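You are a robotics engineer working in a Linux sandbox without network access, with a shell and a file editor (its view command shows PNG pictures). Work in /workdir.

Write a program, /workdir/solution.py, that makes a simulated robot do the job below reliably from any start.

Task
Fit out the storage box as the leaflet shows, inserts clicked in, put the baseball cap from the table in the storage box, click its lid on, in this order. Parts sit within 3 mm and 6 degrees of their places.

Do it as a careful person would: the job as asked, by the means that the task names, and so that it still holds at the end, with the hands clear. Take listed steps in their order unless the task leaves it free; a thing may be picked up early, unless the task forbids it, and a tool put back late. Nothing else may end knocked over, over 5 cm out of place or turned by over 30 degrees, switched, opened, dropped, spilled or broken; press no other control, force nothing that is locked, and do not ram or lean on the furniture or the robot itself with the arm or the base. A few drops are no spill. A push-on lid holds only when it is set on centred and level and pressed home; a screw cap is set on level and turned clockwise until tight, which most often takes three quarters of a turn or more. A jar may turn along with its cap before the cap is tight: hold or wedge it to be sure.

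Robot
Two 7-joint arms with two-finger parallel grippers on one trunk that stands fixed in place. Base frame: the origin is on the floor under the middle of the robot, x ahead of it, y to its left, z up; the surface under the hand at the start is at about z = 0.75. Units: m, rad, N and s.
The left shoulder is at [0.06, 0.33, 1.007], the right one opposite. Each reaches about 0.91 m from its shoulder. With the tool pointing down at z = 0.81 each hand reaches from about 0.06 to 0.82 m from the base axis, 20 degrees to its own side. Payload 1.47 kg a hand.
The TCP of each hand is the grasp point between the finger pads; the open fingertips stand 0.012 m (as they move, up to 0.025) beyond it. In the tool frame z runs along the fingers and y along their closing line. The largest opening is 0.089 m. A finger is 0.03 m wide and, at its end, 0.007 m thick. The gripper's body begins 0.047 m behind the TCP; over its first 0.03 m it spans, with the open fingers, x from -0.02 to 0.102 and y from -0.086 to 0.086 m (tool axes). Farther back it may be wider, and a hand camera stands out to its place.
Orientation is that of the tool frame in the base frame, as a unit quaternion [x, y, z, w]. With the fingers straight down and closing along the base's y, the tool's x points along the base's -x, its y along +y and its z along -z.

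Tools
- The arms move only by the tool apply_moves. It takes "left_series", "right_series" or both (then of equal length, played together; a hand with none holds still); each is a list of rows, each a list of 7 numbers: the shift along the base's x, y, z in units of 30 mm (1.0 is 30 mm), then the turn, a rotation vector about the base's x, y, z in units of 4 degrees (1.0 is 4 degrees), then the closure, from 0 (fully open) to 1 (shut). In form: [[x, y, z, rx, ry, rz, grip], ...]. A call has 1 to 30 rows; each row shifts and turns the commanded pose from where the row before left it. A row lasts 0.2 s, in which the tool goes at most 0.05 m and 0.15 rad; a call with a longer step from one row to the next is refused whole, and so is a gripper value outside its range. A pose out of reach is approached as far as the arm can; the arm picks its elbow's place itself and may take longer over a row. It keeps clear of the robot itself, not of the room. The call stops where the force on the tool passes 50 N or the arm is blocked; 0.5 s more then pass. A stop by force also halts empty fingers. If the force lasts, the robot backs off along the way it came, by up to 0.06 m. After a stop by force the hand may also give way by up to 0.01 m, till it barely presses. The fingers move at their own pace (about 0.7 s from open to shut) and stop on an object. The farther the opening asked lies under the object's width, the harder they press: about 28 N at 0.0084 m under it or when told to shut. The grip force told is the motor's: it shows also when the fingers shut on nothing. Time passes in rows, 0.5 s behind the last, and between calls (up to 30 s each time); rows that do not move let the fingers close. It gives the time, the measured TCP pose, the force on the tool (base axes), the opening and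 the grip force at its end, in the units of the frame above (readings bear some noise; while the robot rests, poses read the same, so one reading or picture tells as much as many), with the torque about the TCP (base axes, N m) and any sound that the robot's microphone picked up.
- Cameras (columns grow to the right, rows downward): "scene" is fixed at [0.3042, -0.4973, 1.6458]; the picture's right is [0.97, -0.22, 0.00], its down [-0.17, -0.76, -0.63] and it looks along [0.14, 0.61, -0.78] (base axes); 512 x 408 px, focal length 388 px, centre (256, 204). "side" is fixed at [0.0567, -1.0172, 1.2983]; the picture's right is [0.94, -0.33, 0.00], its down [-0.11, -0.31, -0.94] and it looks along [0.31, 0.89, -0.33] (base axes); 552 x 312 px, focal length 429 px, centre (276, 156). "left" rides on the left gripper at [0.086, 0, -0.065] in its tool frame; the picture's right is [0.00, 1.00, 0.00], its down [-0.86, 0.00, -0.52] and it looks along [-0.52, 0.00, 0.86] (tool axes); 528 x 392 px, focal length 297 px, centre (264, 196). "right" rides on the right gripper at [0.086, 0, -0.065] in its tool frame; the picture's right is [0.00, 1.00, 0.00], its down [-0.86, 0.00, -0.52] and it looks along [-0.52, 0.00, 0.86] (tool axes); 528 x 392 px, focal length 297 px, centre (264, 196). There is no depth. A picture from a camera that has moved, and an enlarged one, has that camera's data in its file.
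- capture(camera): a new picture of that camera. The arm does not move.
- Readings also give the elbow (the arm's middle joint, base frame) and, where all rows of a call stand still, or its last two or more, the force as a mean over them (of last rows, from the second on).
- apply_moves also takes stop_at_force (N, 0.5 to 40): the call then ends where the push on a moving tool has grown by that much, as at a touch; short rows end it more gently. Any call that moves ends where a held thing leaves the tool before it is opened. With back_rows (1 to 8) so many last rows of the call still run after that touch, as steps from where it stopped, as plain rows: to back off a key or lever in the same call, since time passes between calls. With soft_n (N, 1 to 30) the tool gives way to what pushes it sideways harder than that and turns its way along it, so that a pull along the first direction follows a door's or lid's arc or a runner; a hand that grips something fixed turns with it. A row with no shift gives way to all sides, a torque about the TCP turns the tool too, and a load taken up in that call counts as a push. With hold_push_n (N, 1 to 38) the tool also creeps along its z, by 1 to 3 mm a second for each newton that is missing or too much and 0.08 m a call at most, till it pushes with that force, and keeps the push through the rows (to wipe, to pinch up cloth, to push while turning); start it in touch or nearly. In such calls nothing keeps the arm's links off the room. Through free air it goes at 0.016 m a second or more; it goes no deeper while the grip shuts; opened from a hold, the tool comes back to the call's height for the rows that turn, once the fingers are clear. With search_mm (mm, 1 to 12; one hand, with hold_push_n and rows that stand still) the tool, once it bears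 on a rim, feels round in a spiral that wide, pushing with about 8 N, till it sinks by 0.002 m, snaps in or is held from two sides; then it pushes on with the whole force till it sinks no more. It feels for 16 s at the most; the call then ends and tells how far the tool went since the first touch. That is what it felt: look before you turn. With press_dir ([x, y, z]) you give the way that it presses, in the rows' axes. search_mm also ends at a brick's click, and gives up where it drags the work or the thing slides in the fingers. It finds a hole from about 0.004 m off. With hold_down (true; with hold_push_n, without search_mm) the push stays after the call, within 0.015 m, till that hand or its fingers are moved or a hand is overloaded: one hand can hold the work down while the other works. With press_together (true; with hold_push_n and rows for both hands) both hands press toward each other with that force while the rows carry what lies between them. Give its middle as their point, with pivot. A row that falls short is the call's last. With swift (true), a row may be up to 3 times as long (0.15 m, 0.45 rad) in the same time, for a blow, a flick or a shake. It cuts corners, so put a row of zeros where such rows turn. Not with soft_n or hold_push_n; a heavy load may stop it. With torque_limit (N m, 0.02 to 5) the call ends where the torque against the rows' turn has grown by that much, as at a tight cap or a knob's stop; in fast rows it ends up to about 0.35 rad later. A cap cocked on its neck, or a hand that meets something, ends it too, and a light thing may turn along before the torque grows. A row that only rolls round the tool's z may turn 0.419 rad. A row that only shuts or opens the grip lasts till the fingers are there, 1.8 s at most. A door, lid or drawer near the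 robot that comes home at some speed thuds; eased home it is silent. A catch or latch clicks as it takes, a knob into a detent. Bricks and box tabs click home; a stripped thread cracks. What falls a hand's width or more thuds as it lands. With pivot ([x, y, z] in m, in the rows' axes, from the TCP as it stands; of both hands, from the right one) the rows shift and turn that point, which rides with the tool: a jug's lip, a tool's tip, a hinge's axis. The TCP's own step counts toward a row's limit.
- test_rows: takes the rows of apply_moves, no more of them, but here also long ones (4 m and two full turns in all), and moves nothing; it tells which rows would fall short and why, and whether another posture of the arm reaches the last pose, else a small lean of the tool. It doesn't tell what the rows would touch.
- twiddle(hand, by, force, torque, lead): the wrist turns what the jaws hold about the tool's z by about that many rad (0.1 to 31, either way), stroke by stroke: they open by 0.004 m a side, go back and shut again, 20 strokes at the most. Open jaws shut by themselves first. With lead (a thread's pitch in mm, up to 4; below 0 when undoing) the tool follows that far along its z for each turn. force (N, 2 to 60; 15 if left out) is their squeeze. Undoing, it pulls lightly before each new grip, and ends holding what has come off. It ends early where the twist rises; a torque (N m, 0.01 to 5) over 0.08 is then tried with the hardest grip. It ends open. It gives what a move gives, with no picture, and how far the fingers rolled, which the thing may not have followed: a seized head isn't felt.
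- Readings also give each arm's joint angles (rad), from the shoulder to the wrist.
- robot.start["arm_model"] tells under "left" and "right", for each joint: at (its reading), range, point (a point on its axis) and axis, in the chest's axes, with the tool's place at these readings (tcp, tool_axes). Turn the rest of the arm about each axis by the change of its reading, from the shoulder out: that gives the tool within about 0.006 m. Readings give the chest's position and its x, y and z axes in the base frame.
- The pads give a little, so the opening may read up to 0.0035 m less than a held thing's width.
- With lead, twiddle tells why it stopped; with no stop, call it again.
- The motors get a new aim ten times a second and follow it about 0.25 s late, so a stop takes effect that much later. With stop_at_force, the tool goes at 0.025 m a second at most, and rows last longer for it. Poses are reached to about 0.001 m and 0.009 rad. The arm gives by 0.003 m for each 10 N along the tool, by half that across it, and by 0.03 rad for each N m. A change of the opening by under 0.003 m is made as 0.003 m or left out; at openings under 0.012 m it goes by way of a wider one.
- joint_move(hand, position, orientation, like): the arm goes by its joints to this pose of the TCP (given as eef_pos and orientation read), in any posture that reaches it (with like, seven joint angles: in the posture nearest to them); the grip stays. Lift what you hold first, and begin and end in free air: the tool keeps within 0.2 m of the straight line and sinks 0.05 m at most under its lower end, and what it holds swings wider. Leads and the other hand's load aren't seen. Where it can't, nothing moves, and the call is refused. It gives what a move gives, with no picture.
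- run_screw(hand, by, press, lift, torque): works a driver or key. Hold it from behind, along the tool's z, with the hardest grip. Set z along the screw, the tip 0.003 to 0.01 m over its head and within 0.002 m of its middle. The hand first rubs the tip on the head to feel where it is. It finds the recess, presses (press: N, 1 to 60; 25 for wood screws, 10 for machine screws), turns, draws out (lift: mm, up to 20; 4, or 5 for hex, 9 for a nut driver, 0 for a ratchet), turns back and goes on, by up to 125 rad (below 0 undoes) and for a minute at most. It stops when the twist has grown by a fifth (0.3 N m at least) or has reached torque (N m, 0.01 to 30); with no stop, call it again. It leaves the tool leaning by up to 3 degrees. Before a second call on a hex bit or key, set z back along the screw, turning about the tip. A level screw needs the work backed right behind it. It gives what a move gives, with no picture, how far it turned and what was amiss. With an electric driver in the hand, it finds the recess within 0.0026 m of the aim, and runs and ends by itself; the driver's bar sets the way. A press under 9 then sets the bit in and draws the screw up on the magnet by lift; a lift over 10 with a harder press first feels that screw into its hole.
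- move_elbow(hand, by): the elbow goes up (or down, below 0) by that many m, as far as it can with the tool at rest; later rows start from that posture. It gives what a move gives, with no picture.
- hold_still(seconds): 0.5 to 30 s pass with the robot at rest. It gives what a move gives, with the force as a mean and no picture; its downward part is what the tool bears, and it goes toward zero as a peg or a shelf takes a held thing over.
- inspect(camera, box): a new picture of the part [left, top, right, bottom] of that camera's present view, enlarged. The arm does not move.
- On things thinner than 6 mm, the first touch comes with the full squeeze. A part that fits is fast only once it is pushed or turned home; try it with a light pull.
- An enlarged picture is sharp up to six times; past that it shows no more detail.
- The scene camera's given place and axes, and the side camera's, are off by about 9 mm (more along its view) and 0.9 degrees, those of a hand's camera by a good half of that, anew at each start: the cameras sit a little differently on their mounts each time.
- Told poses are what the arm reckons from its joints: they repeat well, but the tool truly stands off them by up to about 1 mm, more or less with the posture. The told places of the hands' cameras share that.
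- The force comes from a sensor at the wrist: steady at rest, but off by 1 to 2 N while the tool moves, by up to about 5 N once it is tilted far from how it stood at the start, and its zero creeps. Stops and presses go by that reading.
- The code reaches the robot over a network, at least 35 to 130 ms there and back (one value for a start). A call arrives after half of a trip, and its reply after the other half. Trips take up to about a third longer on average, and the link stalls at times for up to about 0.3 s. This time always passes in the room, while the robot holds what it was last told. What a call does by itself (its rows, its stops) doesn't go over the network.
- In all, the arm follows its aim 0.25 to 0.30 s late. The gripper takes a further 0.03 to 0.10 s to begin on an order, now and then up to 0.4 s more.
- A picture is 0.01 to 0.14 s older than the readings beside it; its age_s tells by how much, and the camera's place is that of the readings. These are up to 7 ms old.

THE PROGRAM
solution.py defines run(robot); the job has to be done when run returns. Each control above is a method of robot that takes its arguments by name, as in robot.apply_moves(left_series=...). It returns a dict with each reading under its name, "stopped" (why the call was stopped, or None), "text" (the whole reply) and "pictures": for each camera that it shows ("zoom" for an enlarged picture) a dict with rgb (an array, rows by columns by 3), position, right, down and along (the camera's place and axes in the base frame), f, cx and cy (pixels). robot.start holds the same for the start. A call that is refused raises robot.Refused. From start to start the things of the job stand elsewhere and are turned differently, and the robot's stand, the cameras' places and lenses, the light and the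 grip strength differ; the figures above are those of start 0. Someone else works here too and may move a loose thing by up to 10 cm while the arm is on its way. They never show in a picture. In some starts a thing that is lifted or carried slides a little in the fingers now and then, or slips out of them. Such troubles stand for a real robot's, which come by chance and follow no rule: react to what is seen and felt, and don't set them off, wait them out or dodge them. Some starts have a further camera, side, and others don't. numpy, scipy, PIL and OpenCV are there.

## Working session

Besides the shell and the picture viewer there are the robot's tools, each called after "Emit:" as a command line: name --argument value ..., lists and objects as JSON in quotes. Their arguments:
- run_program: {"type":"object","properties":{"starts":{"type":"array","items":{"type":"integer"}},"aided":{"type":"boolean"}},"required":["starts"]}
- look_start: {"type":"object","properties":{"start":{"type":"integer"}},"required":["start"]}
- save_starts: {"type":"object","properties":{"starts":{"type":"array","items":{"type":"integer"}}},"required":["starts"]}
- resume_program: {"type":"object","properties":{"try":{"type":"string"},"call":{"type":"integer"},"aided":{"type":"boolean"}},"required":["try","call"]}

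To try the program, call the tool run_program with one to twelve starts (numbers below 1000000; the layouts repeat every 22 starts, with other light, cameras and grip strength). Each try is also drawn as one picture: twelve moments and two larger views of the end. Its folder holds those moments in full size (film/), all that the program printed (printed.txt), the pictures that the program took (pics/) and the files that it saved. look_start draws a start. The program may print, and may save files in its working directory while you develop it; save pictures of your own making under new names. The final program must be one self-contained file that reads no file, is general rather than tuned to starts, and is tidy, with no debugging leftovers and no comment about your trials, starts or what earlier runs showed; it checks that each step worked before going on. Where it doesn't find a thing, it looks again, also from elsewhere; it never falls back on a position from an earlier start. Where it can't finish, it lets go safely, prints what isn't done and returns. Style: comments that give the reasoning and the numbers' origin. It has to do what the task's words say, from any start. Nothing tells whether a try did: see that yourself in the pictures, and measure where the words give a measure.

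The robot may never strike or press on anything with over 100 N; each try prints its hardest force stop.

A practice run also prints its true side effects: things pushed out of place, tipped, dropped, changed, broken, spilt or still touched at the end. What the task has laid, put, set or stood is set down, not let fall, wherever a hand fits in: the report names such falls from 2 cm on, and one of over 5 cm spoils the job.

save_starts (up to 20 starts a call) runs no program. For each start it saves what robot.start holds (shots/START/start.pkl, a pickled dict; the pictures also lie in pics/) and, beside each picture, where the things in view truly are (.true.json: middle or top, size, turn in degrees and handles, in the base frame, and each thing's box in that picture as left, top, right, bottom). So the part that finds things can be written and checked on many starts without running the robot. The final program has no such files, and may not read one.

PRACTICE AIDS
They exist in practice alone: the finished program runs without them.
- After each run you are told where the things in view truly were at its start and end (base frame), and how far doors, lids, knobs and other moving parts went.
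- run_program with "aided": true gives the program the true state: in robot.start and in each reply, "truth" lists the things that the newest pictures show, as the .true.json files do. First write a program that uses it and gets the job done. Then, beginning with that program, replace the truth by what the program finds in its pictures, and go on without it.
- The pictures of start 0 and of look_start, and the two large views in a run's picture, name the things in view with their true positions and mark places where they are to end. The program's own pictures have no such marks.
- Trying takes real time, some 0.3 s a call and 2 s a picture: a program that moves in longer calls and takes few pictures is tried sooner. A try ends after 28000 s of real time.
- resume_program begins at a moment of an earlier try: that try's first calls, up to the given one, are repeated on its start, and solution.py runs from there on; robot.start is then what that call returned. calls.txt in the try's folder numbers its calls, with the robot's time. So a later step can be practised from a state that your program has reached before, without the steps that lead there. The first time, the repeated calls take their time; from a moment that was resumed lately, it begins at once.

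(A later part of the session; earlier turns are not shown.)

```bash
cd /workdir; sed -n 1,420p src/e_job.py
```

```text
# ---------------------------------------------------------------- the job

# Points that the cameras are held over, from this height, when a thing is looked for. Together the views
# take in all of the table that the arms reach.
LOOKOUTS = [np.array([x, y, TABLE]) for x, y in (
    (0.42, -0.36), (0.45, -0.12), (0.35, -0.55), (0.70, -0.25),                    # the right arm's
    (0.50, 0.0), (0.58, 0.30), (0.72, 0.05), (0.32, 0.15), (0.50, 0.62))]          # the left arm's
LOOKOUT_HEIGHT = 0.42
# Out to its own side, an idle hand is clear of the other arm and of all that is worked on.
PARKED = {"left": Pose(hand(30, 20), (0.42, 0.55, 1.02)), "right": Pose(hand(-40, 20), (0.36, -0.58, 1.02))}
INSERTS = [(Rest, REST_SEAT)] + [(Ring, peg) for peg in RING_PEGS] + [(Capsule, socket) for socket in SOCKETS]
PLAY = 0.004                  # of the support in the box, each way
TRIES = 14                    # a step; a capsule that has to be turned over and slips on the way takes several
FIRM = 46                     # N: push fits take up to 45, and the robot stops itself at 50


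class Job:
    """What is known of the things on the table, and the steps of the job."""

    def __init__(self, robot):
        readings = dict(robot.start, stopped=None)
        self.robot = robot
        self.left, self.right = Arm(robot, "left", readings), Arm(robot, "right", readings)
        self.arm = self.left                      # the one at work
        self.board = self.box = self.cap = self.support = None
        self.loose, self.seated = [], []          # parts seen lying about; (kind, seat) of those that are home
        self.fitted = False                       # whether the support is in the box
        self.nearest_lid = None                   # the least x at which the lid's near end is on the table
        self.lid_lifted = False
        self.left_at = None                       # where the hand has left or lost a thing, till that is looked for
        self.let_go = None                        # how to get the hand safely off what it is working on

    # ----- looking

    def use(self, arm):
        """Get the other arm out of this one's way."""
        other = self.right if arm is self.left else self.left
        if apart(other.pose.t, PARKED[other.side].t) > 0.02:
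            other.travel(PARKED[other.side], within=0.01)
        self.arm = arm
        return arm

    def arm_near(self, point):
        """Both arms see the middle of the table; there the one at work goes on."""
        return self.left if point[1] > 0.1 else self.right if point[1] < -0.25 else self.arm

    def look_at(self, point, distance, arm=None):
        """A view of a point on the table, from as nearly straight above as the arm allows."""
        arm = self.use(arm or self.arm_near(point))
        point = np.array([*point[:2], TABLE])
        poses = (looking_at(point, distance, facing, slant)
                 for slant in (0, -15, 15, -30, 30, 45) for facing in (0, arm.azimuth(point)))
        pose = next((pose for pose in poses if arm.reaches(pose, fold=2.8)), PARKED[arm.side])
        # A view is placed by the readings, so it serves even where the arm falls short.
        arm.travel(pose.shifted(max(0, TRAVEL - 0.06 - pose.t[2]) * UP), within=0.15)
        return arm.look()

    def search(self, name, finder, near, distance, arm=None):
        """Find a thing, first where it should be and then from each lookout, and measure it from straight above."""
        lookouts = [(point, LOOKOUT_HEIGHT) for point in sorted(LOOKOUTS, key=lambda p: apart(p, near))]
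        for point, height in [(near, distance), (near, LOOKOUT_HEIGHT + 0.03)] + lookouts:
            for _ in range(3):
                found = finder(self.look_at(point, height, arm))
                if found is None:
                    break
                if height == distance and apart(found.t, point) < 0.03:
                    return found
                point, height = found.t, distance
        raise Trouble(f"the {name} is nowhere to be seen")

    def likeliest(self, point):
        """Where to look first for a thing last seen at this point: under the hand, if it has just been lost."""
        left_at, self.left_at = self.left_at, None
        return point if left_at is None else left_at

    def on_table(self, points):
        """Which points are neither off the table nor on the leaflet, whose drawings look like the parts."""
        x, y = np.moveaxis(points[..., :2], -1, 0)
        behind_box = (x > self.box.t[0] + 0.19) & (y > self.box.t[1] - 0.17)
        return (x > 0.15) & (y < 0.8) & ~behind_box

    def at_seat(self, kind, seat):
        # Round parts go in with the hand along the box; the rest's flat sides make it face across.
        return self.support * Pose.level(*seat, PLATE + kind.middle, 0 if kind is Rest else 90)

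    def seated_parts(self):
        return [Part(kind, self.at_seat(kind, seat)) for kind, seat in self.seated]

    def note_parts(self, view, wanted=None):
        """Enter the loose parts that a view shows, and give them. Those that are gone from it are struck out.
        The wanted kind is looked for in any attitude."""
        seen = [part for kind in (Rest, Ring, Capsule) for part in find_parts(kind, view)]
        for fallen in find_fallen(wanted, view) if wanted in (Rest, Ring) else ():
            same = [part for part in seen if part.kind is wanted and apart(part.t, fallen.t) < 0.02]
            if all(part.share < fallen.share - 0.2 for part in same):
                seen = [part for part in seen if part not in same] + [fallen]
        seen = [part for part in seen if self.on_table(part.t)
                if all(home.kind is not part.kind or apart(part.t, home.t) > 0.012 for home in self.seated_parts())]
        for new, old in product(seen, self.loose):
            if old.sure and new.kind is old.kind and apart(old.t, new.t) < 0.025:
                new.follow(old)
        self.loose = seen + [old for old in self.loose if old.shows_in(view) or not view.shows(old.corners).all()
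                             if all(new.kind is not old.kind or apart(old.t, new.t) > 0.02 for new in seen)]
        return seen

    def note_part(self, part):
        """Enter a part where the hand has left it, and look for it there next."""
        self.left_at = part.t
        if part.kind is Support:
            self.support = part.pose
        else:
            self.loose.append(part)

    def note_support(self, pose):
        self.support = Pose.level(*pose.t, pose.yaw)
        if self.fitted:
            # The box's own lines are too faint to better the 4 mm that the support can be off its middle.
            self.box = Pose.level(*pose.t[:2], TABLE, wrap(pose.yaw + 90, 180) - 90)

    def track_support(self, view, shifts=(0,)):
        """Follow the support's small shifts; tells whether it was seen about where it was."""
        leeway = [0.003, 0.003, 0.001, 0.2, 0.2, 1]
        fits = [fit_pose([view], self.support.shifted([x, y, 0]), support_contours, leeway, (8, 4, 2, 2))
                for x, y in product(shifts, shifts)]
        pose, share, count = max(fits, key=lambda fit: fit[1])
        if share < 0.55 or count < 40:
            return False
        self.note_support(pose)
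        return True

    def locate_support(self, near):
        pose = self.search("crown support", find_support, near, 0.36, self.left)
        self.note_support(pose)
        return Part(Support, pose)

    def locate_box(self):
        if self.fitted:
            self.locate_support(self.support.t)
        else:
            self.box = self.search("box", lambda view: find_clear(view, BOX_LINES, TABLE), self.box.t, 0.38, self.left)

    def locate_cap(self, near):
        self.cap = self.search("cap", lambda view: find_cap(view, self.on_table), near, 0.36, self.left)

    def seek(self, kind):
        """A loose part of this kind, freshly measured."""
        if kind is Support:
            return self.locate_support(self.likeliest(self.support.t))
        known = [part for part in self.loose if part.kind is kind]
        near = self.likeliest(max(known, key=lambda part: (part.sure, part.t[1])).t if known else self.board.t)

        def finder(view):
            seen = [part for part in self.note_parts(view, kind) if part.kind is kind]
            return min(seen, key=lambda part: apart(part.t, near), default=None)

        return self.search(kind.name, finder, near, 0.25)

    def survey(self):
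        """Calibrate both hand cameras and find everything but the lid."""
        views = []
        for arm, points in ((self.right, LOOKOUTS[:4]), (self.left, LOOKOUTS[4:])):
            self.use(arm)
            pictures, places = [], []
            for point in points:
                arm.travel(looking_at(point, LOOKOUT_HEIGHT, 0))
                pictures.append(arm.picture())
                places.append(arm.pose.t)
                if len(pictures) > 1 and calibrate(arm.eye, pictures):
                    break
            else:
                raise Trouble(f"the {arm.side} camera doesn't show its fingers clearly")
            balance(arm.eye, pictures)
            views += [View(picture, arm.eye, tcp) for picture, tcp in zip(pictures, places)]
        self.board = find_board(views)
        if self.board is None:
            self.board = self.search("board", lambda view: find_board([view]), LOOKOUTS[1], LOOKOUT_HEIGHT)
        # The closer looks begin from what these views show, or else from beside the board.
        beside = Pose(None, self.board.t + [0.2, 0.3, 0])
        self.support = next(filter(None, map(find_support, views[::-1])), self.board)
        self.box = find_clear(views[-1], BOX_LINES, TABLE) or beside
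        self.locate_box()
        for view in views:
            self.note_parts(view)
        self.locate_cap(next(filter(None, (find_cap(view, self.on_table) for view in views[::-1])), beside).t)

    def ground(self):
        parts = self.loose + self.seated_parts()
        return chart_ground(self.board, self.box, self.cap, parts, self.support if self.fitted else None)

    # ----- taking, carrying and setting down

    def reach_down(self, arm, target, ground, within=0.003):
        """Come down to a pose: briskly while there is room all round, feeling the way where there isn't."""
        tight = ground.depth(target(hand_points(round(arm.gap, 3))), 0.010) + 0.010
        arm.travel(target.shifted(max(0, tight) * UP), within)
        if tight > 0:
            arm.move(target, 0.005, within, guard=8)

    def pick(self, arm, part, grip, ground):
        """Take a part and lift it clear. Gives its pose in the tool's frame."""
        self.use(arm).open_to(grip.opening)
        self.reach_down(arm, ground.stance(part) * grip.lowered.shifted(0.05 * UP), ground)
        # Someone may have moved it meanwhile. Seen from here, the arm's own small errors cancel out, too.
        view = arm.look()
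        seen = Part.fitted(part.kind, view, [part.pose], [0.005] * 3 + [5] * 3, (10, 5, 2, 2))
        if seen.share < 0.6 or apart(seen.t, part.t) > 0.012:
            # A part that leans on something may fit badly and still be there.
            if seen.share > 0.6 or not part.shows_in(view):
                raise Trouble(f"the {part.kind.name} is no longer where it was")
            seen = part
        stance = ground.stance(seen)
        lowered, tool = stance * grip.lowered, stance * grip.tool
        arm.move(stance * grip.lowered.shifted(0.035 * UP), 0.01, 0.0015)
        arm.move(lowered, 0.004, 0.001, guard=8)
        if grip.short:
            arm.move(tool, 0.004, 0.001, guard=8)
        # As the fingers shut it may turn its thinnest way between them.
        arm.open_to(min(part.kind.width, 2 * part.kind.middle) - SQUEEZE)
        if not arm.gripping:
            raise Trouble(f"the fingers missed the {part.kind.name}")
        slant = 0 if part.lying else part.height * abs(tool.R[:, 1] @ seen.pose.R[:, 2])
        if arm.gap > max(grip.width, part.kind.width) + slant + 0.004:
            arm.missed.append(lowered)
            raise Trouble(f"the fingers hold more than the {part.kind.name}")

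        def put_back():
            self.set_down(arm, part.kind, grip.held, lowered, grip.opening, ground)
            self.note_part(part)

        self.let_go = put_back
        if grip.short:
            arm.shift(lowered.t - tool.t + 0.003 * UP, 0.006)
        arm.shift(0.03 * UP, 0.006)
        if part.kind is Support:
            arm.shift(way_out(arm, seen.corners, self.cap, self.box))
        return grip.held

    def carry(self, arm, kind, held, target, height, ground):
        """Carry a part to that height above a pose: low over the table if the arm can keep to that line and
        go on down from there, else by the joints."""
        points = np.r_[hand_points(kind.width), held(kind.corners), held(0.5 * kind.corners)]
        path = ground.over(arm.line_to(target.shifted(height * UP), 0.03), points)
        if arm.can_follow(path + [target]):
            arm.follow(path)
        else:
            arm.travel(target.at_height(max(TRAVEL, path[-1].t[2])))
        arm.move(path[-1], 0.012, 0.002)

    def set_down(self, arm, kind, held, tool, opening, ground):
        """Carry a part to where it stands with the tool about at this pose, lower it till it does, and let go."""
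        self.carry(arm, kind, held, tool, 0.03, ground)
        arm.move(tool.shifted(0.012 * UP), 0.005, 0.0015, guard=6)
        arm.touch(0.024)
        self.release(arm, opening)

    def release(self, arm, opening):
        self.let_go = None
        arm.open_to(opening)
        arm.shift(0.045 * UP, 0.006)

    def set_aside(self, part, ground):
        """Put a part down in the open, turned if need be, a step nearer to how the left hand has to take it."""
        arms = [self.left, self.right]
        for grips, arm in product((proper_grips, rough_grips), sorted(arms, key=lambda arm: arm is not self.arm)):
            for grip in islice(free_grips(arm, part, ground, grips), 4):
                spot = free_spot(arm, arms, part, grip, ground, self.board.t[0] - 0.06)
                if spot:
                    self.set_down(arm, part.kind, self.pick(arm, part, grip, ground), spot[0], grip.opening, ground)
                    self.note_part(spot[1])
                    arm.open_to(OPEN_GAP)
                    return True
        drag = part.kind is not Support and free_drag(self.left, part, ground)
        if drag:
            self.use(self.left)
            self.drag(part.kind.name, *drag, 0)
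            self.left.rise()
            self.left.open_to(OPEN_GAP)
            self.note_part(Part(part.kind, part.pose.shifted(drag[2]), sure=part.sure))
        return bool(drag)

    def fetch(self, kind):
        """Get a part of this kind into the left hand, held as it has to go in. Gives its pose in the tool's frame."""
        for _ in range(8):
            part = self.seek(kind)
            self.loose = [other for other in self.loose if other is not part]
            ground = self.ground()
            grip = next((grip for grip in free_grips(self.left, part, ground, proper_grips) if grip.seats), None)
            if grip:
                return self.pick(self.left, part, grip, ground)
            if not self.set_aside(part, ground):
                # What is in the way may have been moved since it was seen.
                self.loose += [part] * (kind is not Support)
                self.locate_box()
                self.locate_cap(self.cap.t)
                raise Trouble(f"neither hand can get at the {kind.name}")
        raise Trouble(f"the {kind.name} won't lie so that it can be taken")

    def in_hand(self, view, kind, held):
        """Where a part really sits in the left hand; as it was believed to, if the view doesn't tell."""
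        tool = self.left.pose
        guesses = [tool * held.nudged(np.multiply(kind.slide, [k, k, 0, 0, 0, 0])) for k in (0, -1.5, 1.5)]
        part = Part.fitted(kind, view, guesses, kind.slide, (10, 5, 2, 2), kind.held_contours)
        return tool.inverse() * part.pose if part.share > 0.5 else held

    def fingertips_on(self, point, R, gap):
        """Set the fingertips' lowest edge down on a point. Gives how far above it they met something, or None."""
        left = self.left
        left.rise(min(left.pose.t[2] + 0.02, point[2] + 0.045))
        left.open_to(gap)
        tool = tips_on(point, R, gap)
        left.travel(tool.shifted(0.03 * UP))
        left.move(tool.shifted(0.014 * UP), 0.005, 0.0008, guard=6)
        return left.pose.t[2] - tool.t[2] if left.touch(0.022) else None

    def drag(self, name, point, R, by, gap):
        """Drag a thing along with the fingertips on this point of its top."""
        left = self.left
        if self.fingertips_on(point, R, gap) is None:
            raise Trouble(f"the {name} is not felt where it should be")
        left.shift(-0.002 * UP)
        left.shift(by, 0.005, settle=1)
        left.shift(0.03 * UP)

    # ----- the inserts

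    def lies_home(self, support):
        """Level and low about where the box is, it can only be inside, though it may have shoved the box along."""
        local = self.box.inverse() * support.pose
        return apart(local.t, (0, 0)) < 0.04 and local.t[2] < 0.012 and local.tilt < 3 and abs(local.yaw) < 15

    def lay_support(self):
        """Lower the support into the box by a rib. Gives it as it is then seen to lie."""
        left = self.left
        held = self.fetch(Support)
        goal = self.box.shifted(BOX_FLOOR * UP)
        # 15 mm above the rim, a look tells how it sits in the hand.
        self.carry(left, Support, held, goal * held.inverse(), 0.115, self.ground())
        tool = goal * self.in_hand(left.look(), Support, held).inverse()
        left.move(tool.shifted(0.115 * UP), within=0.001)
        left.move(tool.shifted(0.016 * UP), 0.005, 0.001, guard=4)
        if not left.touch(0.030):
            raise Trouble("the support meets no floor")
        # Opened any wider, the gripper's linkage would meet the box's wall.
        self.release(left, 0.011)
        left.rise()
        left.open_to(OPEN_GAP)
        return self.locate_support(goal.t)

    def place_support(self):
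        """Get the support to lie flat in the box. It has no catch; it is centred once the inserts give a hold on it."""
        # After a slip it may lie anywhere, or even where it belongs.
        support = None if self.left_at is None else self.seek(Support)
        if support and not self.lies_home(support):
            # Lying in the box or on it, it hides the box's lines.
            ground = self.ground()
            if ground.in_box(support.t) or support.corners[:, 2].max() > TABLE + 0.07:
                if not self.set_aside(support, ground):
                    raise Trouble("neither hand can get at the crown support")
            self.locate_box()
            support = None
        support = support or self.lay_support()
        if not self.lies_home(support):
            raise Trouble("the support doesn't lie flat on the box's floor")
        self.fitted = True
        self.note_support(support.pose)
        # The cap may have lain on the support and been drawn along.
        self.locate_cap(self.cap.t)

    def insert(self, kind, seat):
        """Set a part into its seat, let go, and press it home with the fingertips. Rings and capsules click in
        only one way up, which can't be seen; one that stays silent is noted as upside down."""
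        left = self.left
        if self.left_at is not None:              # what went wrong may have shifted the box
            self.locate_box()
        held = self.fetch(kind)

        def aim(height):
            return (self.at_seat(kind, seat) * held.inverse()).shifted(height * UP)

        self.carry(left, kind, held, aim(0), 0.11, self.ground())
        view = left.look()
        held = self.in_hand(view, kind, held)
        if not self.track_support(view):
            raise Trouble("the support is no longer where it was")
        left.snapped = False
        # Pegs and sockets take a part from 2 mm off. One that has slid unseen is off the way the hand faces.
        for shift in (0, 0.003, -0.003):
            left.move(aim(0.025), 0.012, 0.0015)
            view = left.look()
            held = self.in_hand(view, kind, held)
            self.track_support(view)
            left.move(aim(0.018).shifted(shift * self.at_seat(kind, seat).R[:, 0]), 0.004, 0.0006)
            if left.touch(0.026) and left.pose.t[2] < aim(0.006).t[2]:
                break
        else:
            raise Trouble(f"the {kind.name} doesn't go into its seat")
        # A firm push would slide it in the grip, so that is left to the fingertips.
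        left.press(6)
        home = Pose.level(*(left.pose * held).t[:2], self.at_seat(kind, seat).t[2])
        self.release(left, kind.width + 0.005)
        # The fingers are spread so that they stand on either side of a ring's peg.
        spread = max(0, kind.width - 0.026)
        rise = self.fingertips_on(home((0, 0, kind.middle)), hand(facing_of(left.pose.R), 15), spread)
        if rise is None or abs(rise) > 0.005:
            raise Trouble(f"the {kind.name} is not felt in its seat")
        if not left.snapped:
            left.press(10 if kind is Rest else FIRM)       # the rest only sits on its pegs
        left.shift(0.03 * UP)
        if kind is not Rest and not left.snapped:
            self.loose.append(Part(kind, home * OVER, sure=True))
            raise Trouble(f"the {kind.name} doesn't click in this way up")
        self.seated.append((kind, seat))
        left.rise()
        left.open_to(OPEN_GAP)

    def check_inserts(self):
        """Look that all are still home, and fit again any that has been knocked out."""
        self.locate_box()
```

```bash
cd /workdir; sed -n 420,730p src/e_job.py
```

```text
        self.locate_box()
        view = self.left.look()
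        for kind, seat in INSERTS:
            part = Part.fitted(kind, view, [self.at_seat(kind, seat)], [0.002] * 3 + [1] * 3, (3, 2, 2))
            if (kind, seat) in self.seated and part.share < 0.4 and not part.shows_in(view):
                self.seated.remove((kind, seat))
        for kind, seat in INSERTS:
            if (kind, seat) not in self.seated:
                self.insert(kind, seat)

    def steer_support(self, kind, seat, grip, moves):
        """Hold a seated part and take the support through poses, given in its own frame as it lies now."""
        left, inside = self.left, self.support.inverse() * self.at_seat(kind, seat) * grip.held.inverse()
        left.open_to(grip.opening)
        self.reach_down(left, (self.support * inside).shifted(0.04 * UP), self.ground())
        self.track_support(left.look())
        left.move((self.support * inside).shifted(0.02 * UP), 0.005, 0.0015)
        left.move(self.support * inside, 0.004, 0.001, guard=8)
        left.open_to(grip.width - SQUEEZE)
        if not left.gripping:
            raise Trouble(f"the fingers missed the {kind.name}")
        start = self.support.inverse() * left.pose
        for move in moves:
            left.move(self.support * move * start, 0.002, 0.0006)
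        self.release(left, grip.opening)
        left.rise()
        left.open_to(OPEN_GAP)
        self.locate_box()

    def centre_support(self):
        """The support can slide PLAY each way from the box's middle, more than the 3 mm allowed. So it is held
        by a ring and pushed till the box slides along with it, and then drawn back by its play; first across
        the box, then along it. Across, where it sometimes shifts as the fingers open, the rims tell what is left."""
        self.locate_support(self.likeliest(self.support.t))
        if abs(self.box.yaw + 89) > 5:
            # The arm can only lay the lid on a box that points about straight away from the robot.
            grip = Grip(Part(Rest, Pose()), 0, 15, 0.003, seats=True)
            self.steer_support(Rest, REST_SEAT, grip, [Pose.level(0, 0, 0, -90 - self.box.yaw)])
        grip = Grip(Part(Ring, Pose()), 0, 25, 0.003, 0.006, spare=0.010, seats=True)
        out, back = 2 * PLAY + 0.002, PLAY + 0.002
        moves = [(out, 0), (back, 0), (back, out), (back, back)]
        for _ in range(4):
            self.steer_support(Ring, RING_PEGS[0], grip, [Pose.level(x, y, 0) for x, y in moves])
            moves = [(off_centre(self.left.look(), self.support), 0)]
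            if abs(moves[0][0]) < 0.0017:
                return
        raise Trouble("the support won't stay in the box's middle")

    # ----- the cap

    def cap_inside(self):
        """Whether all of the cap is seen within the rim."""
        view = self.look_at(self.box.t, 0.43, self.left)
        self.track_support(view)
        cap = find_cap(view, self.on_table, TABLE + BOX_RIM)
        return cap is not None and (np.abs(self.box.inverse()(cap.outline)[:, :2]) < [0.109, 0.176]).all()

    def pinch_cap(self):
        """Press the open fingertips on the cloth and gather a fold. Gives the tool's pose there."""
        left = self.left
        tool = cap_pinch(left, self.cap, self.box, chart_ground(self.board, self.box, None, [], None))
        if tool is None:
            raise Trouble("the hand can't get at the cap")
        left.open_to(0.06)
        self.reach_down(left, tool.shifted(0.09 * UP), self.ground())
        again = find_cap(left.look(), self.on_table)
        if tool.t[2] < TABLE + BOX_RIM:
            if again is None or apart(again.pinch, self.cap.pinch) > 0.05:
                raise Trouble("the cap is no longer where it was")
            tool = tool.shifted(again.pinch - self.cap.pinch)
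        left.move(tool.at_height(left.pose.t[2]), 0.005, guard=8)
        left.touch(left.pose.t[2] - tool.t[2])
        left.open_to(0)
        if not left.gripping:
            raise Trouble("the fingers caught no cloth")
        return left.pose

    def put_cap(self):
        """Lift the cap by a fold and lower it into the box till it lies."""
        left = self.left
        self.locate_cap(self.likeliest(self.cap.t))
        if apart(self.cap.t, self.box.t) < 0.1 and self.cap_inside():
            return
        tool = self.pinch_cap()

        def put_back():
            left.move(tool.at_height(left.pose.t[2]), 0.012)
            left.move(tool.shifted(0.03 * UP), 0.012)
            self.release(left, 0.04)

        self.let_go = put_back
        # Pinched at the flower it hangs 155 mm. Its back lands first, and is left lying as the hand draws
        # the brim's way; that spreads it along the box.
        left.shift((TABLE + 0.29 - left.pose.t[2]) * UP, 0.012)
        across = facing_of(tool.R) - self.cap.yaw
        back = 1 if abs(wrap(across)) < 90 else -1
        for y, z in ((0.04, 0.29), (0.04, 0.18), (0.008, 0.13), (-0.017, 0.10), (-0.017, 0.075)):
            left.move(Pose(hand(self.box.yaw + 90 + wrap(across, 180), 25), self.box((0, back * y, z))), 0.012)
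        self.release(left, 0.04)
        left.rise()
        left.open_to(OPEN_GAP)
        if not self.cap_inside():
            raise Trouble("the cap is not all inside the box")

    # ----- the lid

    def drag_lid(self, point, by, gap=0.06):
        """Spread, the fingertips keep the lid from turning."""
        self.drag("lid", point, hand(self.left.azimuth(point), 15), by, gap)

    def bring_lid_to_edge(self):
        """Slide the lid till the corner to be pinched stands out. Gives its pose and the grip on it."""
        left = self.left
        near = self.box.t + [-0.05, 0.3, 0]
        for _ in range(6):
            lid = self.search("lid", lambda view: find_clear(view, LID_LINES, TABLE), near, 0.36, left)
            edge = find_table_edge(left.look(), lid)
            if edge is None:
                raise Trouble("the table's edge is not seen beside the lid")
            # The table is known to be under the board, and under the lid where that lay at first.
            self.nearest_lid = self.nearest_lid or min(lid.t[0], self.board.t[0] - 0.1 + LID_SIZE[1])
            place, grip = plan_lid(left, lid, self.box, edge, self.nearest_lid)
            if abs(wrap(place.yaw - lid.yaw)) > 1:
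                # Drawn at one end by a single point, it turns about the other.
                end = max(([0, y, LID_TOP] for y in (-0.11, 0.11)), key=lambda end: apart(lid(end), place(end)))
                self.drag_lid(lid(end), place(end) - lid(end), 0)
            elif apart(place.t, lid.t) > 0.004:
                # The fingertips stay on the side that has the table under it.
                by = place.t - lid.t
                self.drag_lid(lid.t + [0, -0.03, LID_TOP], by + 0.002 * unit(by))
            else:
                return lid, grip
            left.open_to(OPEN_GAP)
            near = place.t
        raise Trouble("the lid won't slide out over the table's edge")

    def lay_lid(self):
        """Pinch the lid at the table's edge and lay it on the box, LID_OUT short of its place."""
        left = self.left
        lid, grip = self.bring_lid_to_edge()
        tool = lid * grip
        back = -(LID_PINCH + 0.015) * tool.R[:, 2]
        left.open_to(0.045)
        left.rise()
        left.repose(tool.shifted(back + 0.21 * UP), SIDEWAYS)

        def put_back():
            if left.gripping:
                left.rise(LID_CARRY)
                left.move(tool.at_height(LID_CARRY), 0.015)
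                left.move(tool, 0.008)
            self.leave_lid()

        self.let_go = put_back
        left.move(tool.shifted(back + 0.03 * UP), 0.012)
        left.move(tool.shifted(back), 0.005, 0.001, guard=8)
        # The fingers close to less than the lid's thickness once the skirt is behind the pad.
        for deeper in (0, 0.006):
            left.open_to(0.045)
            left.move(tool.shifted(deeper * tool.R[:, 2]), 0.005, 0.0015, guard=6)
            left.open_to(0)
            if 0.005 < left.gap < LID_TOP - 0.0012:
                break
        else:
            left.open_to(0.045)
            raise Trouble("the fingers have no deep hold on the lid")
        self.lid_lifted, left.snapped = True, False
        left.shift(0.03 * UP, 0.005)
        left.shift([0, -0.03, LID_CARRY - left.pose.t[2]], 0.01)
        laid = self.box * LID_LAID * grip
        left.move(laid.at_height(LID_CARRY), 0.015, 0.001)
        left.move(laid.shifted(0.07 * UP), 0.01)
        left.shift(laid.t - left.pose.t, 0.005, stop_at_force=6)
        left.open_to(0.055)
        left.move(laid.shifted(-0.006 * UP), 0.004, guard=6)
        self.leave_lid()

    def leave_lid(self):
        """Draw the open, level fingers off the lid, and turn the hand down again."""
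        left, self.let_go = self.left, None
        left.open_to(max(0.045, left.gap))
        left.shift(-(LID_PINCH + 0.015) * left.pose.R[:, 2], 0.006)
        left.rise(TRAVEL + 0.07)
        left.travel(looking_at(self.box(LID_LAID.t * [0, 0.5, 0]), 0.45, 0))

    def lid_on_box(self, expected):
        """The lid's pose in the box's frame, or None if it is not seen lying there."""
        self.left.open_to(OPEN_GAP)
        for aside in (0, 0.05):
            view = self.look_at(self.box(expected.t / 2 + [aside, 0, 0]), 0.45, self.left)
            self.track_support(view, (0, -0.012, 0.012))
            lid = find_clear(view, LID_LINES, TABLE + LID_SEAT + 0.003, tilt=2)
            if lid and apart(lid.t, self.box.t) < 0.15:
                return self.box.inverse() * lid
        return None

    def shove_lid(self, lid, by, along=0.0):
        """Move the lid on the box by a step along the box's x or y, pushing at a point that far along the skirt.
        Pushed 6 mm farther than it needs, the skirt meets the box and squares the lid."""
        left, way = self.left, unit(by)
        point = (self.box * lid)(-way * [*LID_SIZE[:2], 0] + along * np.abs(way[[1, 0, 2]]))
        way, distance = self.box.R @ way, np.linalg.norm(by) + 0.006
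        # The shut fingers come down 8 mm outside the skirt, to 8 mm under it; their edge is 15.5 mm off their middle.
        tips = point - 0.0235 * way - 0.008 * UP
        hands = (turn(way, roll) @ hand(bearing(way) + flip) for roll in (0, 20, -20, 40, -40) for flip in (0, 180))
        tools = (Pose(R, tips - R @ [0, 0, tip_depth(0)]) for R in hands)
        tool = next((tool for tool in tools if left.reaches(tool) and left.reaches(tool.shifted(distance * way))), None)
        if tool is None:
            return self.drag_lid((self.box * lid)((0, 0, LID_TOP)), distance * way)
        left.open_to(0)
        left.travel(tool.shifted(0.045 * UP))
        left.move(tool, 0.006, 0.0015, guard=6)
        # A step in the lid's underside catches on the rim 14 mm from home, and has to be lifted 2 mm. So the
        # fingers rub up and down as they push, by less than the skirt's 7 mm so that it can't pass over the rim.
        teeth = min(6, int(distance / 0.005))
        left.shift((distance + 0.008 - 0.005 * teeth) * way, 0.005)
        up, down = np.r_[0.002 * way + 0.0017 * UP, 0, 0, 0], np.r_[-0.0005 * way - 0.00255 * UP, 0, 0, 0]
        left.play(([up] * 3 + [down] * 2) * teeth)
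        left.shift(-0.008 * way)
        left.shift(0.04 * UP)

    def press_lid(self):
        left, point = self.left, self.box((0, 0, LID_SEAT + LID_TOP + 0.003))
        if self.fingertips_on(point, hand(left.azimuth(point)), 0) is None:
            raise Trouble("the lid is not felt on the box")
        left.press(FIRM)
        left.shift(0.02 * UP)

    def close_lid(self):
        """Lay the lid on, shove it till it is within the 7 mm from which its skirt finds the rim, and press it home."""
        left = self.left
        lid = self.lid_on_box(LID_LAID) if self.lid_lifted else None
        if lid is None:
            self.lay_lid()
            lid = self.lid_on_box(LID_LAID) or LID_LAID
        for _ in range(8):
            # The end that is farther off to the side is seen to first, if the rim would catch there.
            end = max((-0.1, 0.1), key=lambda y: abs(lid((0, y, 0))[0]))
            aside, ahead = lid((0, end, 0))[0], lid.t[1]
            if max(abs(aside), abs(ahead)) < 0.007:
                self.press_lid()
                if left.snapped:
                    left.rise(TRAVEL + 0.1)
                    return
            if abs(aside) > 0.010 or abs(aside) > max(0.006, abs(ahead)):
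                self.shove_lid(lid, [-aside, 0, 0], end)
            elif abs(ahead) > 0.006:
                self.shove_lid(lid, [0, -ahead, 0])
            else:
                # The picture can't tell so small an offset, but the side whose skirt rides on the rim is 7 mm high.
                slope = lid.R[2, :2] * LID_SIZE[:2]
                self.shove_lid(lid, 0.003 * np.sign(lid.R[2]) * np.eye(3)[np.abs(slope).argmax()])
            lid = self.lid_on_box(Pose()) or Pose(None, LID_SEAT * UP)
        raise Trouble("the lid doesn't click")

    # ----- going through them

    def recover(self):
        """Set down what is held, and get the hand up and open."""
        arm, self.left_at = self.arm, self.arm.pose.t
        let_go, self.let_go = self.let_go, None
        if let_go and (arm.gripping or abs(arm.pose.R[2, 2]) < 0.1):
            let_go()
            self.left_at = arm.pose.t
        arm.open_to(arm.gap + 0.006)
        arm.rise()
        arm.open_to(OPEN_GAP)

    def attempt(self, name, step):
        """Try a step till it works. Slips come by chance; the same other trouble four times running ends the tries."""
        troubles, self.left.missed, self.right.missed = [], [], []
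        for _ in range(TRIES):
            try:
                step()
                return True
            # A refused call, or a picture that upsets a fit, must not leave the hand holding something either.
            except Exception as trouble:
                print(f"{name}: {trouble}")
                troubles.append(trouble)
            for _ in range(2):
                try:
                    self.recover()
                    break
                except (Trouble, self.robot.Refused) as trouble:
                    print(f"{name}, letting go: {trouble}")
            if [str(t) for t in troubles[-4:] if not isinstance(t, Slip)] == [str(troubles[-1])] * 4:
                break
        return False

    def steps(self):
        return [("looking over the table", self.survey),
                ("laying in the crown support", self.place_support),
                *((f"fitting a {kind.name}", partial(self.insert, kind, seat)) for kind, seat in INSERTS),
                ("checking the inserts", self.check_inserts),
                ("centring the crown support", self.centre_support),
                ("putting in the cap", self.put_cap),
                ("clicking the lid on", self.close_lid)]


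def run(robot):
    job = Job(robot)
    steps = job.steps()
    for k, (name, step) in enumerate(steps):
        if not job.attempt(name, step):
            print("Not done: " + "; ".join(name for name, _ in steps[k:]))
            return
    print("The box is fitted out, the cap is in it and the lid is clicked on.")
```

```bash
cd /workdir; cat src/d_plan.py
```

```text
# ---------------------------------------------------------------- planning grips

@lru_cache(None)
def hand_points(gap):
    """Points all over the fingers, the gripper, its camera and the wrist, in the tool frame. The sizes are
    from the robot's description and from pictures."""
    linkage = np.interp(gap, [0.004, 0.040, OPEN_GAP], [0.0586, 0.073, 0.086])
    body = np.array([[[-0.016, -linkage, -0.075], [0.016, linkage, -0.040]],
                     [[-0.037, -0.060, -0.160], [0.037, 0.060, -0.060]],
                     [[-0.057, -0.025, -0.135], [-0.037, 0.025, -0.100]],         # the box on its back
                     [[0.068, -0.018, -0.160], [0.104, 0.018, -0.047]],           # the camera on its stalk
                     [[-0.055, -0.055, -0.300], [0.055, 0.055, -0.160]]])
    grids = [np.meshgrid(*(np.linspace(a, b, int((b - a) / step) + 2) for a, b in zip(*block)))
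             for blocks, step in ((finger_blocks(gap), 0.008), (body, 0.02)) for block in blocks]
    return np.concatenate([np.stack(grid, -1).reshape(-1, 3) for grid in grids])


class Ground:
    """Heights on a grid over the table: of the floor that parts may lie on, and of all that stands on it.
    What clears them where it ends up also clears them on its way straight down."""
    CELL, CORNER, SHAPE = 0.002, np.array([0.0, -0.8]), (900, 560)
    MARGINS = (0.002, 0.005, 0.010, 0.020, 0.040)

    def __init__(self):
        self.floor = np.full(self.SHAPE, TABLE, np.float32)
        self.top = self.floor.copy()
        self.widened = {}

    def cells(self, points):
        cells = np.round((np.asarray(points)[..., :2] - self.CORNER) / self.CELL).astype(np.int32)
        return np.clip(cells, 0, np.array(self.SHAPE[::-1], np.int32) - 1)

    def cover(self, points):
        return cv2.fillConvexPoly(np.zeros(self.SHAPE, np.uint8), cv2.convexHull(self.cells(points)), 1) > 0

    def stand(self, points, top=None):
        """Enter a convex thing, as high all over as its highest point."""
        cover = self.cover(points)
        self.top[cover] = np.maximum(self.top[cover], points[:, 2].max() if top is None else top)

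    def hollow(self, points):
        """Enter a level surface in place of whatever stood there before."""
        self.top[self.cover(points)] = points[:, 2].mean()

    def lay(self, points):
        """Enter a level surface that parts may lie on."""
        self.hollow(points)
        self.floor[self.cover(points)] = points[:, 2].mean()

    def floor_at(self, points):
        return self.floor[tuple(self.cells(points).T[::-1])]

    def in_box(self, points):
        return (self.floor_at(points) == np.float32(TABLE + BOX_FLOOR + PLATE)).any()

    def bears_flat(self, part):
        """Whether a part surely lies level. A picture tells the rest's tilt to 3 degrees and the others' only to 7,
        but mostly a tilt comes from lying half on the board, or on something in the box."""
        tilt = abs(wrap(part.pose.tilt, 180))
        if self.in_box(part.t):
            return part.kind is Rest and tilt < 3
        return self.floor_at(part.corners).max() <= self.floor_at(part.t) and tilt < (6 if part.kind is Rest else 14)

    def depth(self, points, margin):
        """How far the points would have to rise to clear everything within a margin sideways."""
        if margin not in self.widened:
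            size = 2 * round(margin / self.CELL) + 1
            self.widened[margin] = cv2.dilate(self.top, cv2.getStructuringElement(cv2.MORPH_ELLIPSE, (size, size)))
        return (self.widened[margin][tuple(self.cells(points).T[::-1])] - points[:, 2]).max()

    def buried(self, points):
        """How many of the points lie inside something."""
        return (self.top[tuple(self.cells(points).T[::-1])] > points[:, 2]).sum()

    def room(self, points):
        """The widest of the margins by which the points stay clear of everything sideways; 0 if none."""
        return max(takewhile(lambda margin: self.depth(points, margin) < -0.0005, self.MARGINS), default=0.0)

    def over(self, poses, points):
        """A path through the poses' places, raised till the tool's points pass 2 cm over and beside everything.
        It stays as low as that allows, so that what slips out has no great way to fall."""
        heights = np.array([pose.t[2] + self.depth(pose(points), 0.020) + 0.020 for pose in poses])
        heights[[0, -1]] = np.maximum(heights[[0, -1]], [poses[0].t[2], poses[-1].t[2]])
        # The arm cuts corners, so it climbs a step early, and by 25 mm a step at most.
        steps = np.abs(np.subtract.outer(*[np.arange(len(poses))] * 2))
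        heights = (heights - 0.025 * np.maximum(steps - 1, 0)).max(axis=1)
        climb = np.arange(poses[0].t[2], heights[0] - 1e-4, 0.02)
        return [pose.at_height(z) for pose, z in zip(poses[:1] * len(climb) + poses, np.r_[climb, heights])]

    def stance(self, part):
        """A frame at the part's underside, level for all but a slanting support; its x runs along the part.
        The floor's height is surer than a picture's, unless the part is clearly propped up."""
        if part.kind is Support and part.pose.tilt > 6:
            return part.pose
        floor, underside = self.floor_at(part.pose.t), part.pose.t[2] - part.height / 2
        return Pose.level(*part.pose.t[:2], floor if underside < floor + 0.003 else underside, part.yaw)


def chart_ground(board, box, cap, parts, fitted):
    """The ground with these things on it; `fitted` is the support's pose once it is in the box."""
    ground = Ground()
    ground.lay(board(BOARD_OUTLINE[0]))
    # The leaflet leans behind the box. It is given a wide berth, since it is not measured.
    ground.stand(box.t + np.array([[x, y, 0.4] for x in (0.24, 0.6) for y in (-0.17, 0.3)]))
    # The box is 224 by 358 mm over its rim, and 188 by 322 mm on its floor.
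    ground.stand(box(rounded_rectangle(0.113, 0.180, 0.050, BOX_RIM)[0]))
    for inset, z in ((0.0, 0.075), (0.0035, 0.050), (0.007, 0.027)):          # its walls taper
        ground.hollow(box(rounded_rectangle(0.105 - inset, 0.172 - inset, 0.040, z)[0]))
    ground.lay(box(rounded_rectangle(0.094, 0.161, 0.040, BOX_FLOOR + PLATE)[0]))
    if fitted is not None:
        for rib, k in product(RIBS, range(14)):
            ground.stand(fitted(np.r_[rib[k:k + 2] - [0.002, 0, 0], rib[k:k + 2] + [0.002, 0, 0]]))
        for centre in SOCKETS:
            ground.stand(fitted(circle(0.0137, SOCKET_TOP, centre)[0]))
        for centre in RING_PEGS + [(x, REST_SEAT[1]) for x in (-0.022, 0.022)]:
            ground.stand(fitted(circle(0.005, 0.0165, centre)[0]))
    if cap is not None:
        ground.stand(cap.outline, TABLE + 0.06)       # its folds stand up to 55 mm
    for part in parts:
        ground.stand(part.corners)
    return ground


class Grip:
    """One way to take a part, in the frame of its stance. The fingers' lowest corner is `clear` above the
    underside, the middle of their tips `ahead` of the point `at`. They come down `spare` wider than needed
    and `short` of their place, and go the rest of the way level.
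    seats: the part can go into the box like this. put: the hand's axes for setting it down, facing x.
    cost: ranks the grips; 1 is as bad as 8 mm of room round the hand, or as a wrist rolled by 120 degrees."""

    def __init__(self, part, facing, lean, clear, ahead=0.0, at=(0, 0), width=None, spare=0.016, short=0.0,
                 seats=False, put=None, cost=0.0):
        self.short, self.seats, self.cost = short, seats, cost + (spare < 0.01) + 100 * short
        self.put = hand(0, lean) if put is None else put
        self.width = round(width or part.kind.width, 3)
        self.opening = self.width + spare
        R = hand(facing, lean)
        lowest = (block_corners(finger_blocks(self.width)) @ R[2]).min()
        reach = ahead - tip_depth(self.width) * np.sin(np.radians(lean))
        self.tool = Pose(R, reach * heading(facing) + [*at, clear - lowest])
        self.lowered = self.tool.shifted(-short * heading(facing))
        if part.kind is Support:
            inside = Pose()
        else:
            inside = Pose(turn(UP, facing) if seats else turn(UP, -part.yaw) @ part.pose.R, part.height / 2 * UP)
        self.held = self.tool.inverse() * inside


def proper_grips(part, flat):
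    """The ways of taking a part that seat it or turn it. The leans that seat it keep the camera and the
    gripper's back off the box's walls: 15 degrees across the box, 25 along it. A quarter turn about the
    closing line raises the end that the hand faces; leaning back by more than 25 degrees would put the
    camera on the table, forward by more than 65 the gripper's back."""
    kind, all_round = part.kind, range(0, 360, 15)
    for spare in (0.016, 0.008):
        grip = partial(Grip, part, spare=spare)
        if kind is Support:
            # By a rib, where its arch is high. The wrist can't roll to face the robot, so in the box the
            # hand faces the ribs' end.
            for x, y, lean in product((-RIB_X, RIB_X), (0.040, 0.025, 0.055), (0, 15)):
                yield grip(90, lean, 0.018, at=(x, y), seats=True, cost=40 * abs(y - 0.04) + lean / 50)
        elif part.lying and kind is Rest:
            # Set down rolled by more than 30 degrees, it topples onto its underside.
            for facing in (0, 180):
                way = np.sign(np.cross(heading(part.yaw + facing), part.pose.R[:, 2])[2])
                yield grip(facing, 0, 0.020, width=2 * Rest.middle, put=turn([way, 0, 0], 42) @ hand(0))
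        elif part.lying:
            for facing in (0,) if part.sure else (0, 180):
                yield grip(facing, -25, *((0.002, 0.003) if kind is Capsule else (0.008, 0.008)), put=hand(0, 65))
        elif part.upside_down and kind is Rest:
            # Held near one end and stood on the other, it keeps the hand high enough to turn it past upright.
            for facing in (0, 180):
                yield grip(facing, -25, 0.003, 0.035, put=hand(0, 85))
        elif part.upside_down and kind is Ring:
            for facing in all_round:
                yield grip(facing, -25, 0.0015, put=hand(0, 65))
        elif part.upside_down:
            # Set down tilted by 50 degrees or more it falls on its side, and which way its top then points is known.
            for facing, lean in product(all_round, (25, 35)):
                yield grip(facing, lean, 0.013, 0.005, put=hand(0, -25), cost=(35 - lean) / 20)
        elif flat and kind is Rest:
            # The higher grip gets the fingers over the board's edge.
            for facing, clear in product((0, 180), (0.003, 0.0095)):
                yield grip(facing, 15, clear, seats=True, cost=200 * clear)
        elif flat:
            # A capsule's lower 13 mm stay free for the socket, which is 9.4 mm deep.
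            for facing in all_round:
                yield grip(facing, 25, *((0.013, 0.005) if kind is Capsule else (0.0015, 0.006)), seats=True)


def rough_grips(part, _):
    """Many more ways, good only for getting a part into the open. Gripped askew, it turns as the fingers shut."""
    kind, leans, spares = part.kind, (-25, -10, 0, 10, 25, 40, 55), (0.016, 0.008)
    if kind is Support:
        for x, y, facing, lean, clear, spare in product((-RIB_X, RIB_X), (0.040, 0.025, 0.055), (90, -90), (0, 15, -15),
                                                        (0.018, 0.030), (*spares, 0.005)):
            cost = 40 * abs(y - 0.04) + abs(lean) / 50 + 100 * clear
            yield Grip(part, facing, lean, clear, at=(x, y), spare=spare, cost=cost)
        return
    breadth = 2 * kind.middle if kind is Rest and part.lying else kind.width
    between = 0.030 if kind is Rest else 2 * kind.middle          # its length, as far as a finger is wide
    offsets = (0, -0.025, 0.025) if kind is Rest else (0, -0.007, 0.007)
    # The tips have to pass a lying cylinder's axis.
    shares = (0.12, 0.35) if part.lying and kind is not Rest else (0.12, 0.35, 0.6)
    for facing in (0, 15, -15, 180, 165, -165) if kind is Rest else range(0, 360, 15):
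        along, across = np.abs(heading(facing)[:2]) if part.lying or kind is Rest else (1, 0)
        # A rest that has caught on a peg would turn the whole box with it, so askew is the last choice there.
        askew = across * (along + 0.5) * (15 if kind is Rest else 2)
        if kind is not Rest and not part.lying:
            # Pinched along its slope, a propped-up ring springs out of the fingers like a pip.
            askew = 20 * abs(heading(facing + 90) @ part.pose.R[:, 2])
        # Coming down short gets the fingers under the box's flared wall from outside.
        for lean, offset, share, spare, short in product(leans, offsets, shares, spares, (0, 0.025)):
            middle = lean / 4 * MM                # leaning, the pads' middle lies this far behind their tips
            for ahead in {middle + offset, min(0, middle) + min(0, offset)}:
                cost = askew + 5 * share + abs(lean - 15) / 40 + 150 * abs(ahead - middle)
                yield Grip(part, facing, lean, share * part.height, ahead, width=breadth * along + between * across,
                           spare=spare, short=short, cost=cost)


def free_grips(arm, part, ground, grips):
    """Those of the grips that the arm can make without touching anything else, best first."""
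    stance, rated = ground.stance(part), []
    for grip in grips(part, ground.bears_flat(part)):
        tool = stance * grip.lowered
        if not (grip.short and ground.in_box(part.t)):
            room = ground.room(tool(np.r_[hand_points(grip.opening), hand_points(grip.width)]))
            if room:
                rated.append((grip.cost + 0.008 / room + abs(arm.roll(tool)) / 120, grip, tool))
    for _, grip, tool in sorted(rated, key=lambda r: r[0]):
        if arm.reaches(tool, ground) and arm.reaches(tool.at_height(TRAVEL)):
            yield grip


def free_drag(arm, part, ground):
    """Where no grip fits, the shut fingertips may still get onto a part and draw it to where one does.
    Gives the point to touch, the tool's axes and the shift, or None."""
    stance = ground.stance(part)
    core = part.kind.corners * (1 - 0.003 / part.kind.corners.max(axis=0))          # what it only grazes will guide it
    body = part.pose(np.r_[core, 0.7 * core, 0.4 * core]) * [1, 1, 0] + (stance.t[2] + 0.004) * UP
    points = [stance((x, 0, part.height)) for x in ((0, -0.02, 0.02) if part.kind is Rest else (0,))]
    ways = [heading(direction) for direction in range(0, 360, 30)]

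    def passes(tool, by):
        swept = np.concatenate([tool(hand_points(0)) + share * by for share in (0, 0.5, 1)])
        return ground.room(swept) and arm.reaches(tool, ground)

    for distance in (0.01, 0.02, 0.03, 0.045, 0.06, 0.08, 0.10, 0.125, 0.15, 0.18):
        # It may be touching something now, but must not be drawn into more.
        ways = [way for way in ways if ground.buried(body + distance * way) <= ground.buried(body)]
        for way in ways:
            by = distance * way
            if ground.buried(body + by):
                continue
            hands = (hand(facing, lean) for lean in (0, 15, 30, 45) for facing in range(0, 360, 30))
            touch = next(((point, R) for R in hands for point in points if passes(tips_on(point, R, 0), by)), None)
            if touch and any(free_grips(arm, Part(part.kind, part.pose.shifted(by)), ground, rough_grips)):
                return *touch, by + 0.005 * way
    return None


def settled(part, floor):
    """How a part that is let go in its pose comes to rest on a floor."""
    axis = part.pose.R[:, 2]
    if part.lying:
        R = axes_from(axis * [1, 1, 0], np.cross(axis, UP))
    else:
        R = axes_from(np.sign(axis[2]) * UP, part.pose.R[:, 0])
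    return Part(part.kind, Pose(R, (*part.t[:2], floor + part.height / 2)), sure=part.sure)


def free_spot(arm, arms, part, grip, ground, nearest_x):
    """Where to set a part down in the open, so that the next grip stands it up or takes it to the box: the
    tool's pose and the part as it will lie there, or None. The spots lie where both arms (left first) reach."""
    kind, rated = part.kind, []
    for x, y, roll in product(np.arange(nearest_x, 0.62, 0.03), np.arange(-0.21, 0.22, 0.03),
                              range(-150, 151, 15 if kind is Support else 50)):
        R = turn(UP, arm.azimuth(np.array([x, y, 0])) + roll) @ grip.put @ grip.held.R
        corners = kind.corners @ R.T
        footprint = np.concatenate([share * corners for share in np.linspace(0, 1, 6)]) * [1, 1, 0] + [x, y, 0]
        floors = ground.floor_at(np.r_[footprint, corners + 0.012 * unit(corners) + [x, y, 0]])
        # Small parts need a level floor; the support may lie over the board's edge.
        if kind is not Support and np.ptp(floors) > 0.001 or ground.in_box(footprint):
            continue
        room = ground.room(footprint + (floors.max() + 0.002) * UP)
        if room > 0.005:
            pose = Pose(R, (x, y, floors.max() - corners[:, 2].min()))
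            rated.append((0.04 / room + 8 * np.hypot(x - 0.47, y) + abs(roll) / 120, pose, floors.max()))
    for _, pose, floor in sorted(rated, key=lambda r: r[0])[:300]:
        tool, after = pose * grip.held.inverse(), settled(Part(kind, pose, sure=part.sure), floor)
        if ground.room(tool(hand_points(grip.opening))) > 0.002 and arm.reaches(tool, ground):
            if any(any(free_grips(other, after, ground, proper_grips)) for other in arms[:1 + after.lying]):
                return tool, after
    return None


# The lid has no handle and is wider than the jaws. It is pinched flat at its near left corner, where
# that stands out over the table's edge. It is hollow and would droop between flat pads. With its skirt
# behind the pads, which end 42 mm from the tips, the lower finger curls up into the hollow and holds it
# within 10 degrees of level, and it can't slide out.
LID_PINCH, LID_GAP = 0.051, 0.012
LID_CARRY = TABLE + 0.23      # its far corner, 0.38 m out, clears the rim even if it droops by twice as much
LID_SEAT = 0.093              # its lower edge above the table when it lies on the box
# That hold only lets go downward, so the lid is laid on the long rims with the pinched end standing out
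# by the finger's length, and slid home along them.
LID_OUT = 0.066
LID_LAID = Pose.level(0, -LID_OUT, LID_SEAT)
SIDEWAYS = np.array([-1.3, 1.1, 0.05, 1.15, 1.4, 1.7, -0.7])      # the left arm's posture for a level hand there


def lid_grip(angle):
    """The tool in the lid's frame, its fingers level and turned that far to the right from the lid's length."""
    half_x, half_y, radius = LID_SIZE
    along = heading(90 - angle)
    corner = np.array([radius - half_x, radius - half_y, LID_TOP / 2])
    return Pose(np.c_[np.cross(UP, along), UP, along], corner + (LID_PINCH - radius - tip_depth(LID_GAP)) * along)


def plan_lid(arm, lid, box, edge, nearest_x):
    """Where to slide the lid, and the grip on it, so that the arm is neither stretched at the table's edge
    nor folded up at the box. Nearer than nearest_x it would stand out over the table's near edge as well,
    and tip; farther than the box it would come near the leaflet."""
    rated = []
    if abs(wrap(lid.yaw + 90)) > 8:
        lid = Pose.level(*lid.t, -90)
    slides = [x - lid.t[0] for x in [lid.t[0], *np.arange(nearest_x, box.t[0], 0.03)] if x > nearest_x - 0.01]
    for angle, slide in product(range(15, 76, 5), slides):
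        grip = lid_grip(angle)
        # All of the hand that is lower than the table's top has to stay 8 mm off its edge.
        low = (lid * grip)(hand_points(0.045))
        outward = edge + 0.008 - low[low[:, 2] < TABLE + 0.004, 1].min()
        place = lid.shifted([slide, max(outward, min(0, edge - 0.04 - lid.t[1])), 0])
        if place.t[1] > edge - 0.035:            # it would tip off
            continue
        pick, put = place * grip, box * LID_LAID * grip
        back = -pick.R[:, 2]
        if apart(put((0, 0, -0.25)), arm.chain.shoulder) < 0.205:          # the wrist would meet the upper arm
            continue
        # The arm has to get through these poses, with that much reach to spare at the table's edge.
        for spare in (0.035, 0.015):
            out = spare * heading(arm.azimuth(pick((0, 0, -0.25))))
            postures = [SIDEWAYS]
            for pose in (pick.shifted(out), pick.shifted(0.06 * back + out), pick.shifted((LID_CARRY - TABLE) * UP),
                         put, put.shifted(-0.066 * put.R[:, 2])):
                postures.append(arm.chain.solve(pose, postures[-1]))
                if postures[-1] is None:
                    break
            else:
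                folded = max(0, postures[-1][3] - 2.7)
                rated.append((8 * folded + abs(angle - 35) / 40 + 10 * abs(slide) + 0.02 / spare, place, grip))
                break
    if not rated:
        raise Trouble("the arm can't both take the lid where it lies and reach the box with it")
    return min(rated, key=lambda r: r[0])[1:]


def cap_pinch(arm, cap, box, ground):
    """The tool's pose for pinching the cap, with the fingertips as low as they may go; None if there is none.
    The place is the flower, or as near to it as the box's walls leave room for the hand."""
    rim, outward = rounded_rectangle(0.109, 0.176, 0.047, BOX_RIM)
    nearest = np.linalg.norm((box(rim) - cap.t)[:, :2], axis=1).argmin()
    rim, outward = box(rim[nearest]), box.R @ outward[nearest]
    beyond = (cap.outline - rim) @ outward
    if beyond.min() < -0.025 and beyond.max() > 0.025:
        # It hangs over the wall, and is taken by the ridge that stands above the rim.
        places, facings = [rim + 0.003 * UP], [wrap(bearing(outward) + 90, 180)]
    else:
        away = outward * np.sign(beyond.mean())
        places = [np.r_[cap.pinch[:2], TABLE - 0.01] + distance * away for distance in (0, 0.02, 0.04, 0.06)]
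        facings = [wrap(cap.yaw, 180), box.yaw + 90, box.yaw, box.yaw + 180]
    for place, facing, lean in product(places, facings, (25, 35, 45, 10)):
        R = hand(facing, lean)
        tool = Pose(R, place - R @ [0, 0, tip_depth(0)])
        above = tool.shifted((0.005 if place[2] > TABLE else 0.025) * UP)
        if ground.room(above(hand_points(0.06))) and arm.reaches(above):
            return tool
    return None


def way_out(arm, corners, cap, box):
    """The shortest level shift that draws the lifted support out from under the cap and stays off the box."""
    def hull(points):
        return cv2.convexHull(points[:, :2].astype(np.float32))

    def meets(points, outline):
        return cv2.intersectConvexConvex(hull(points), hull(outline))[0] > 0

    walls = box(rounded_rectangle(0.110, 0.177, 0.050, 0)[0])
    for distance, direction in product(np.arange(0, 0.17, 0.02), range(0, 360, 15)):
        by = distance * heading(direction)
        if meets(corners + by, cap.outline):
            continue
        swept = np.r_[corners + by / 8, corners + by]
        if not distance or not meets(swept, walls) and arm.reaches(arm.pose.shifted(by)):
            return by
    return np.zeros(3)
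```

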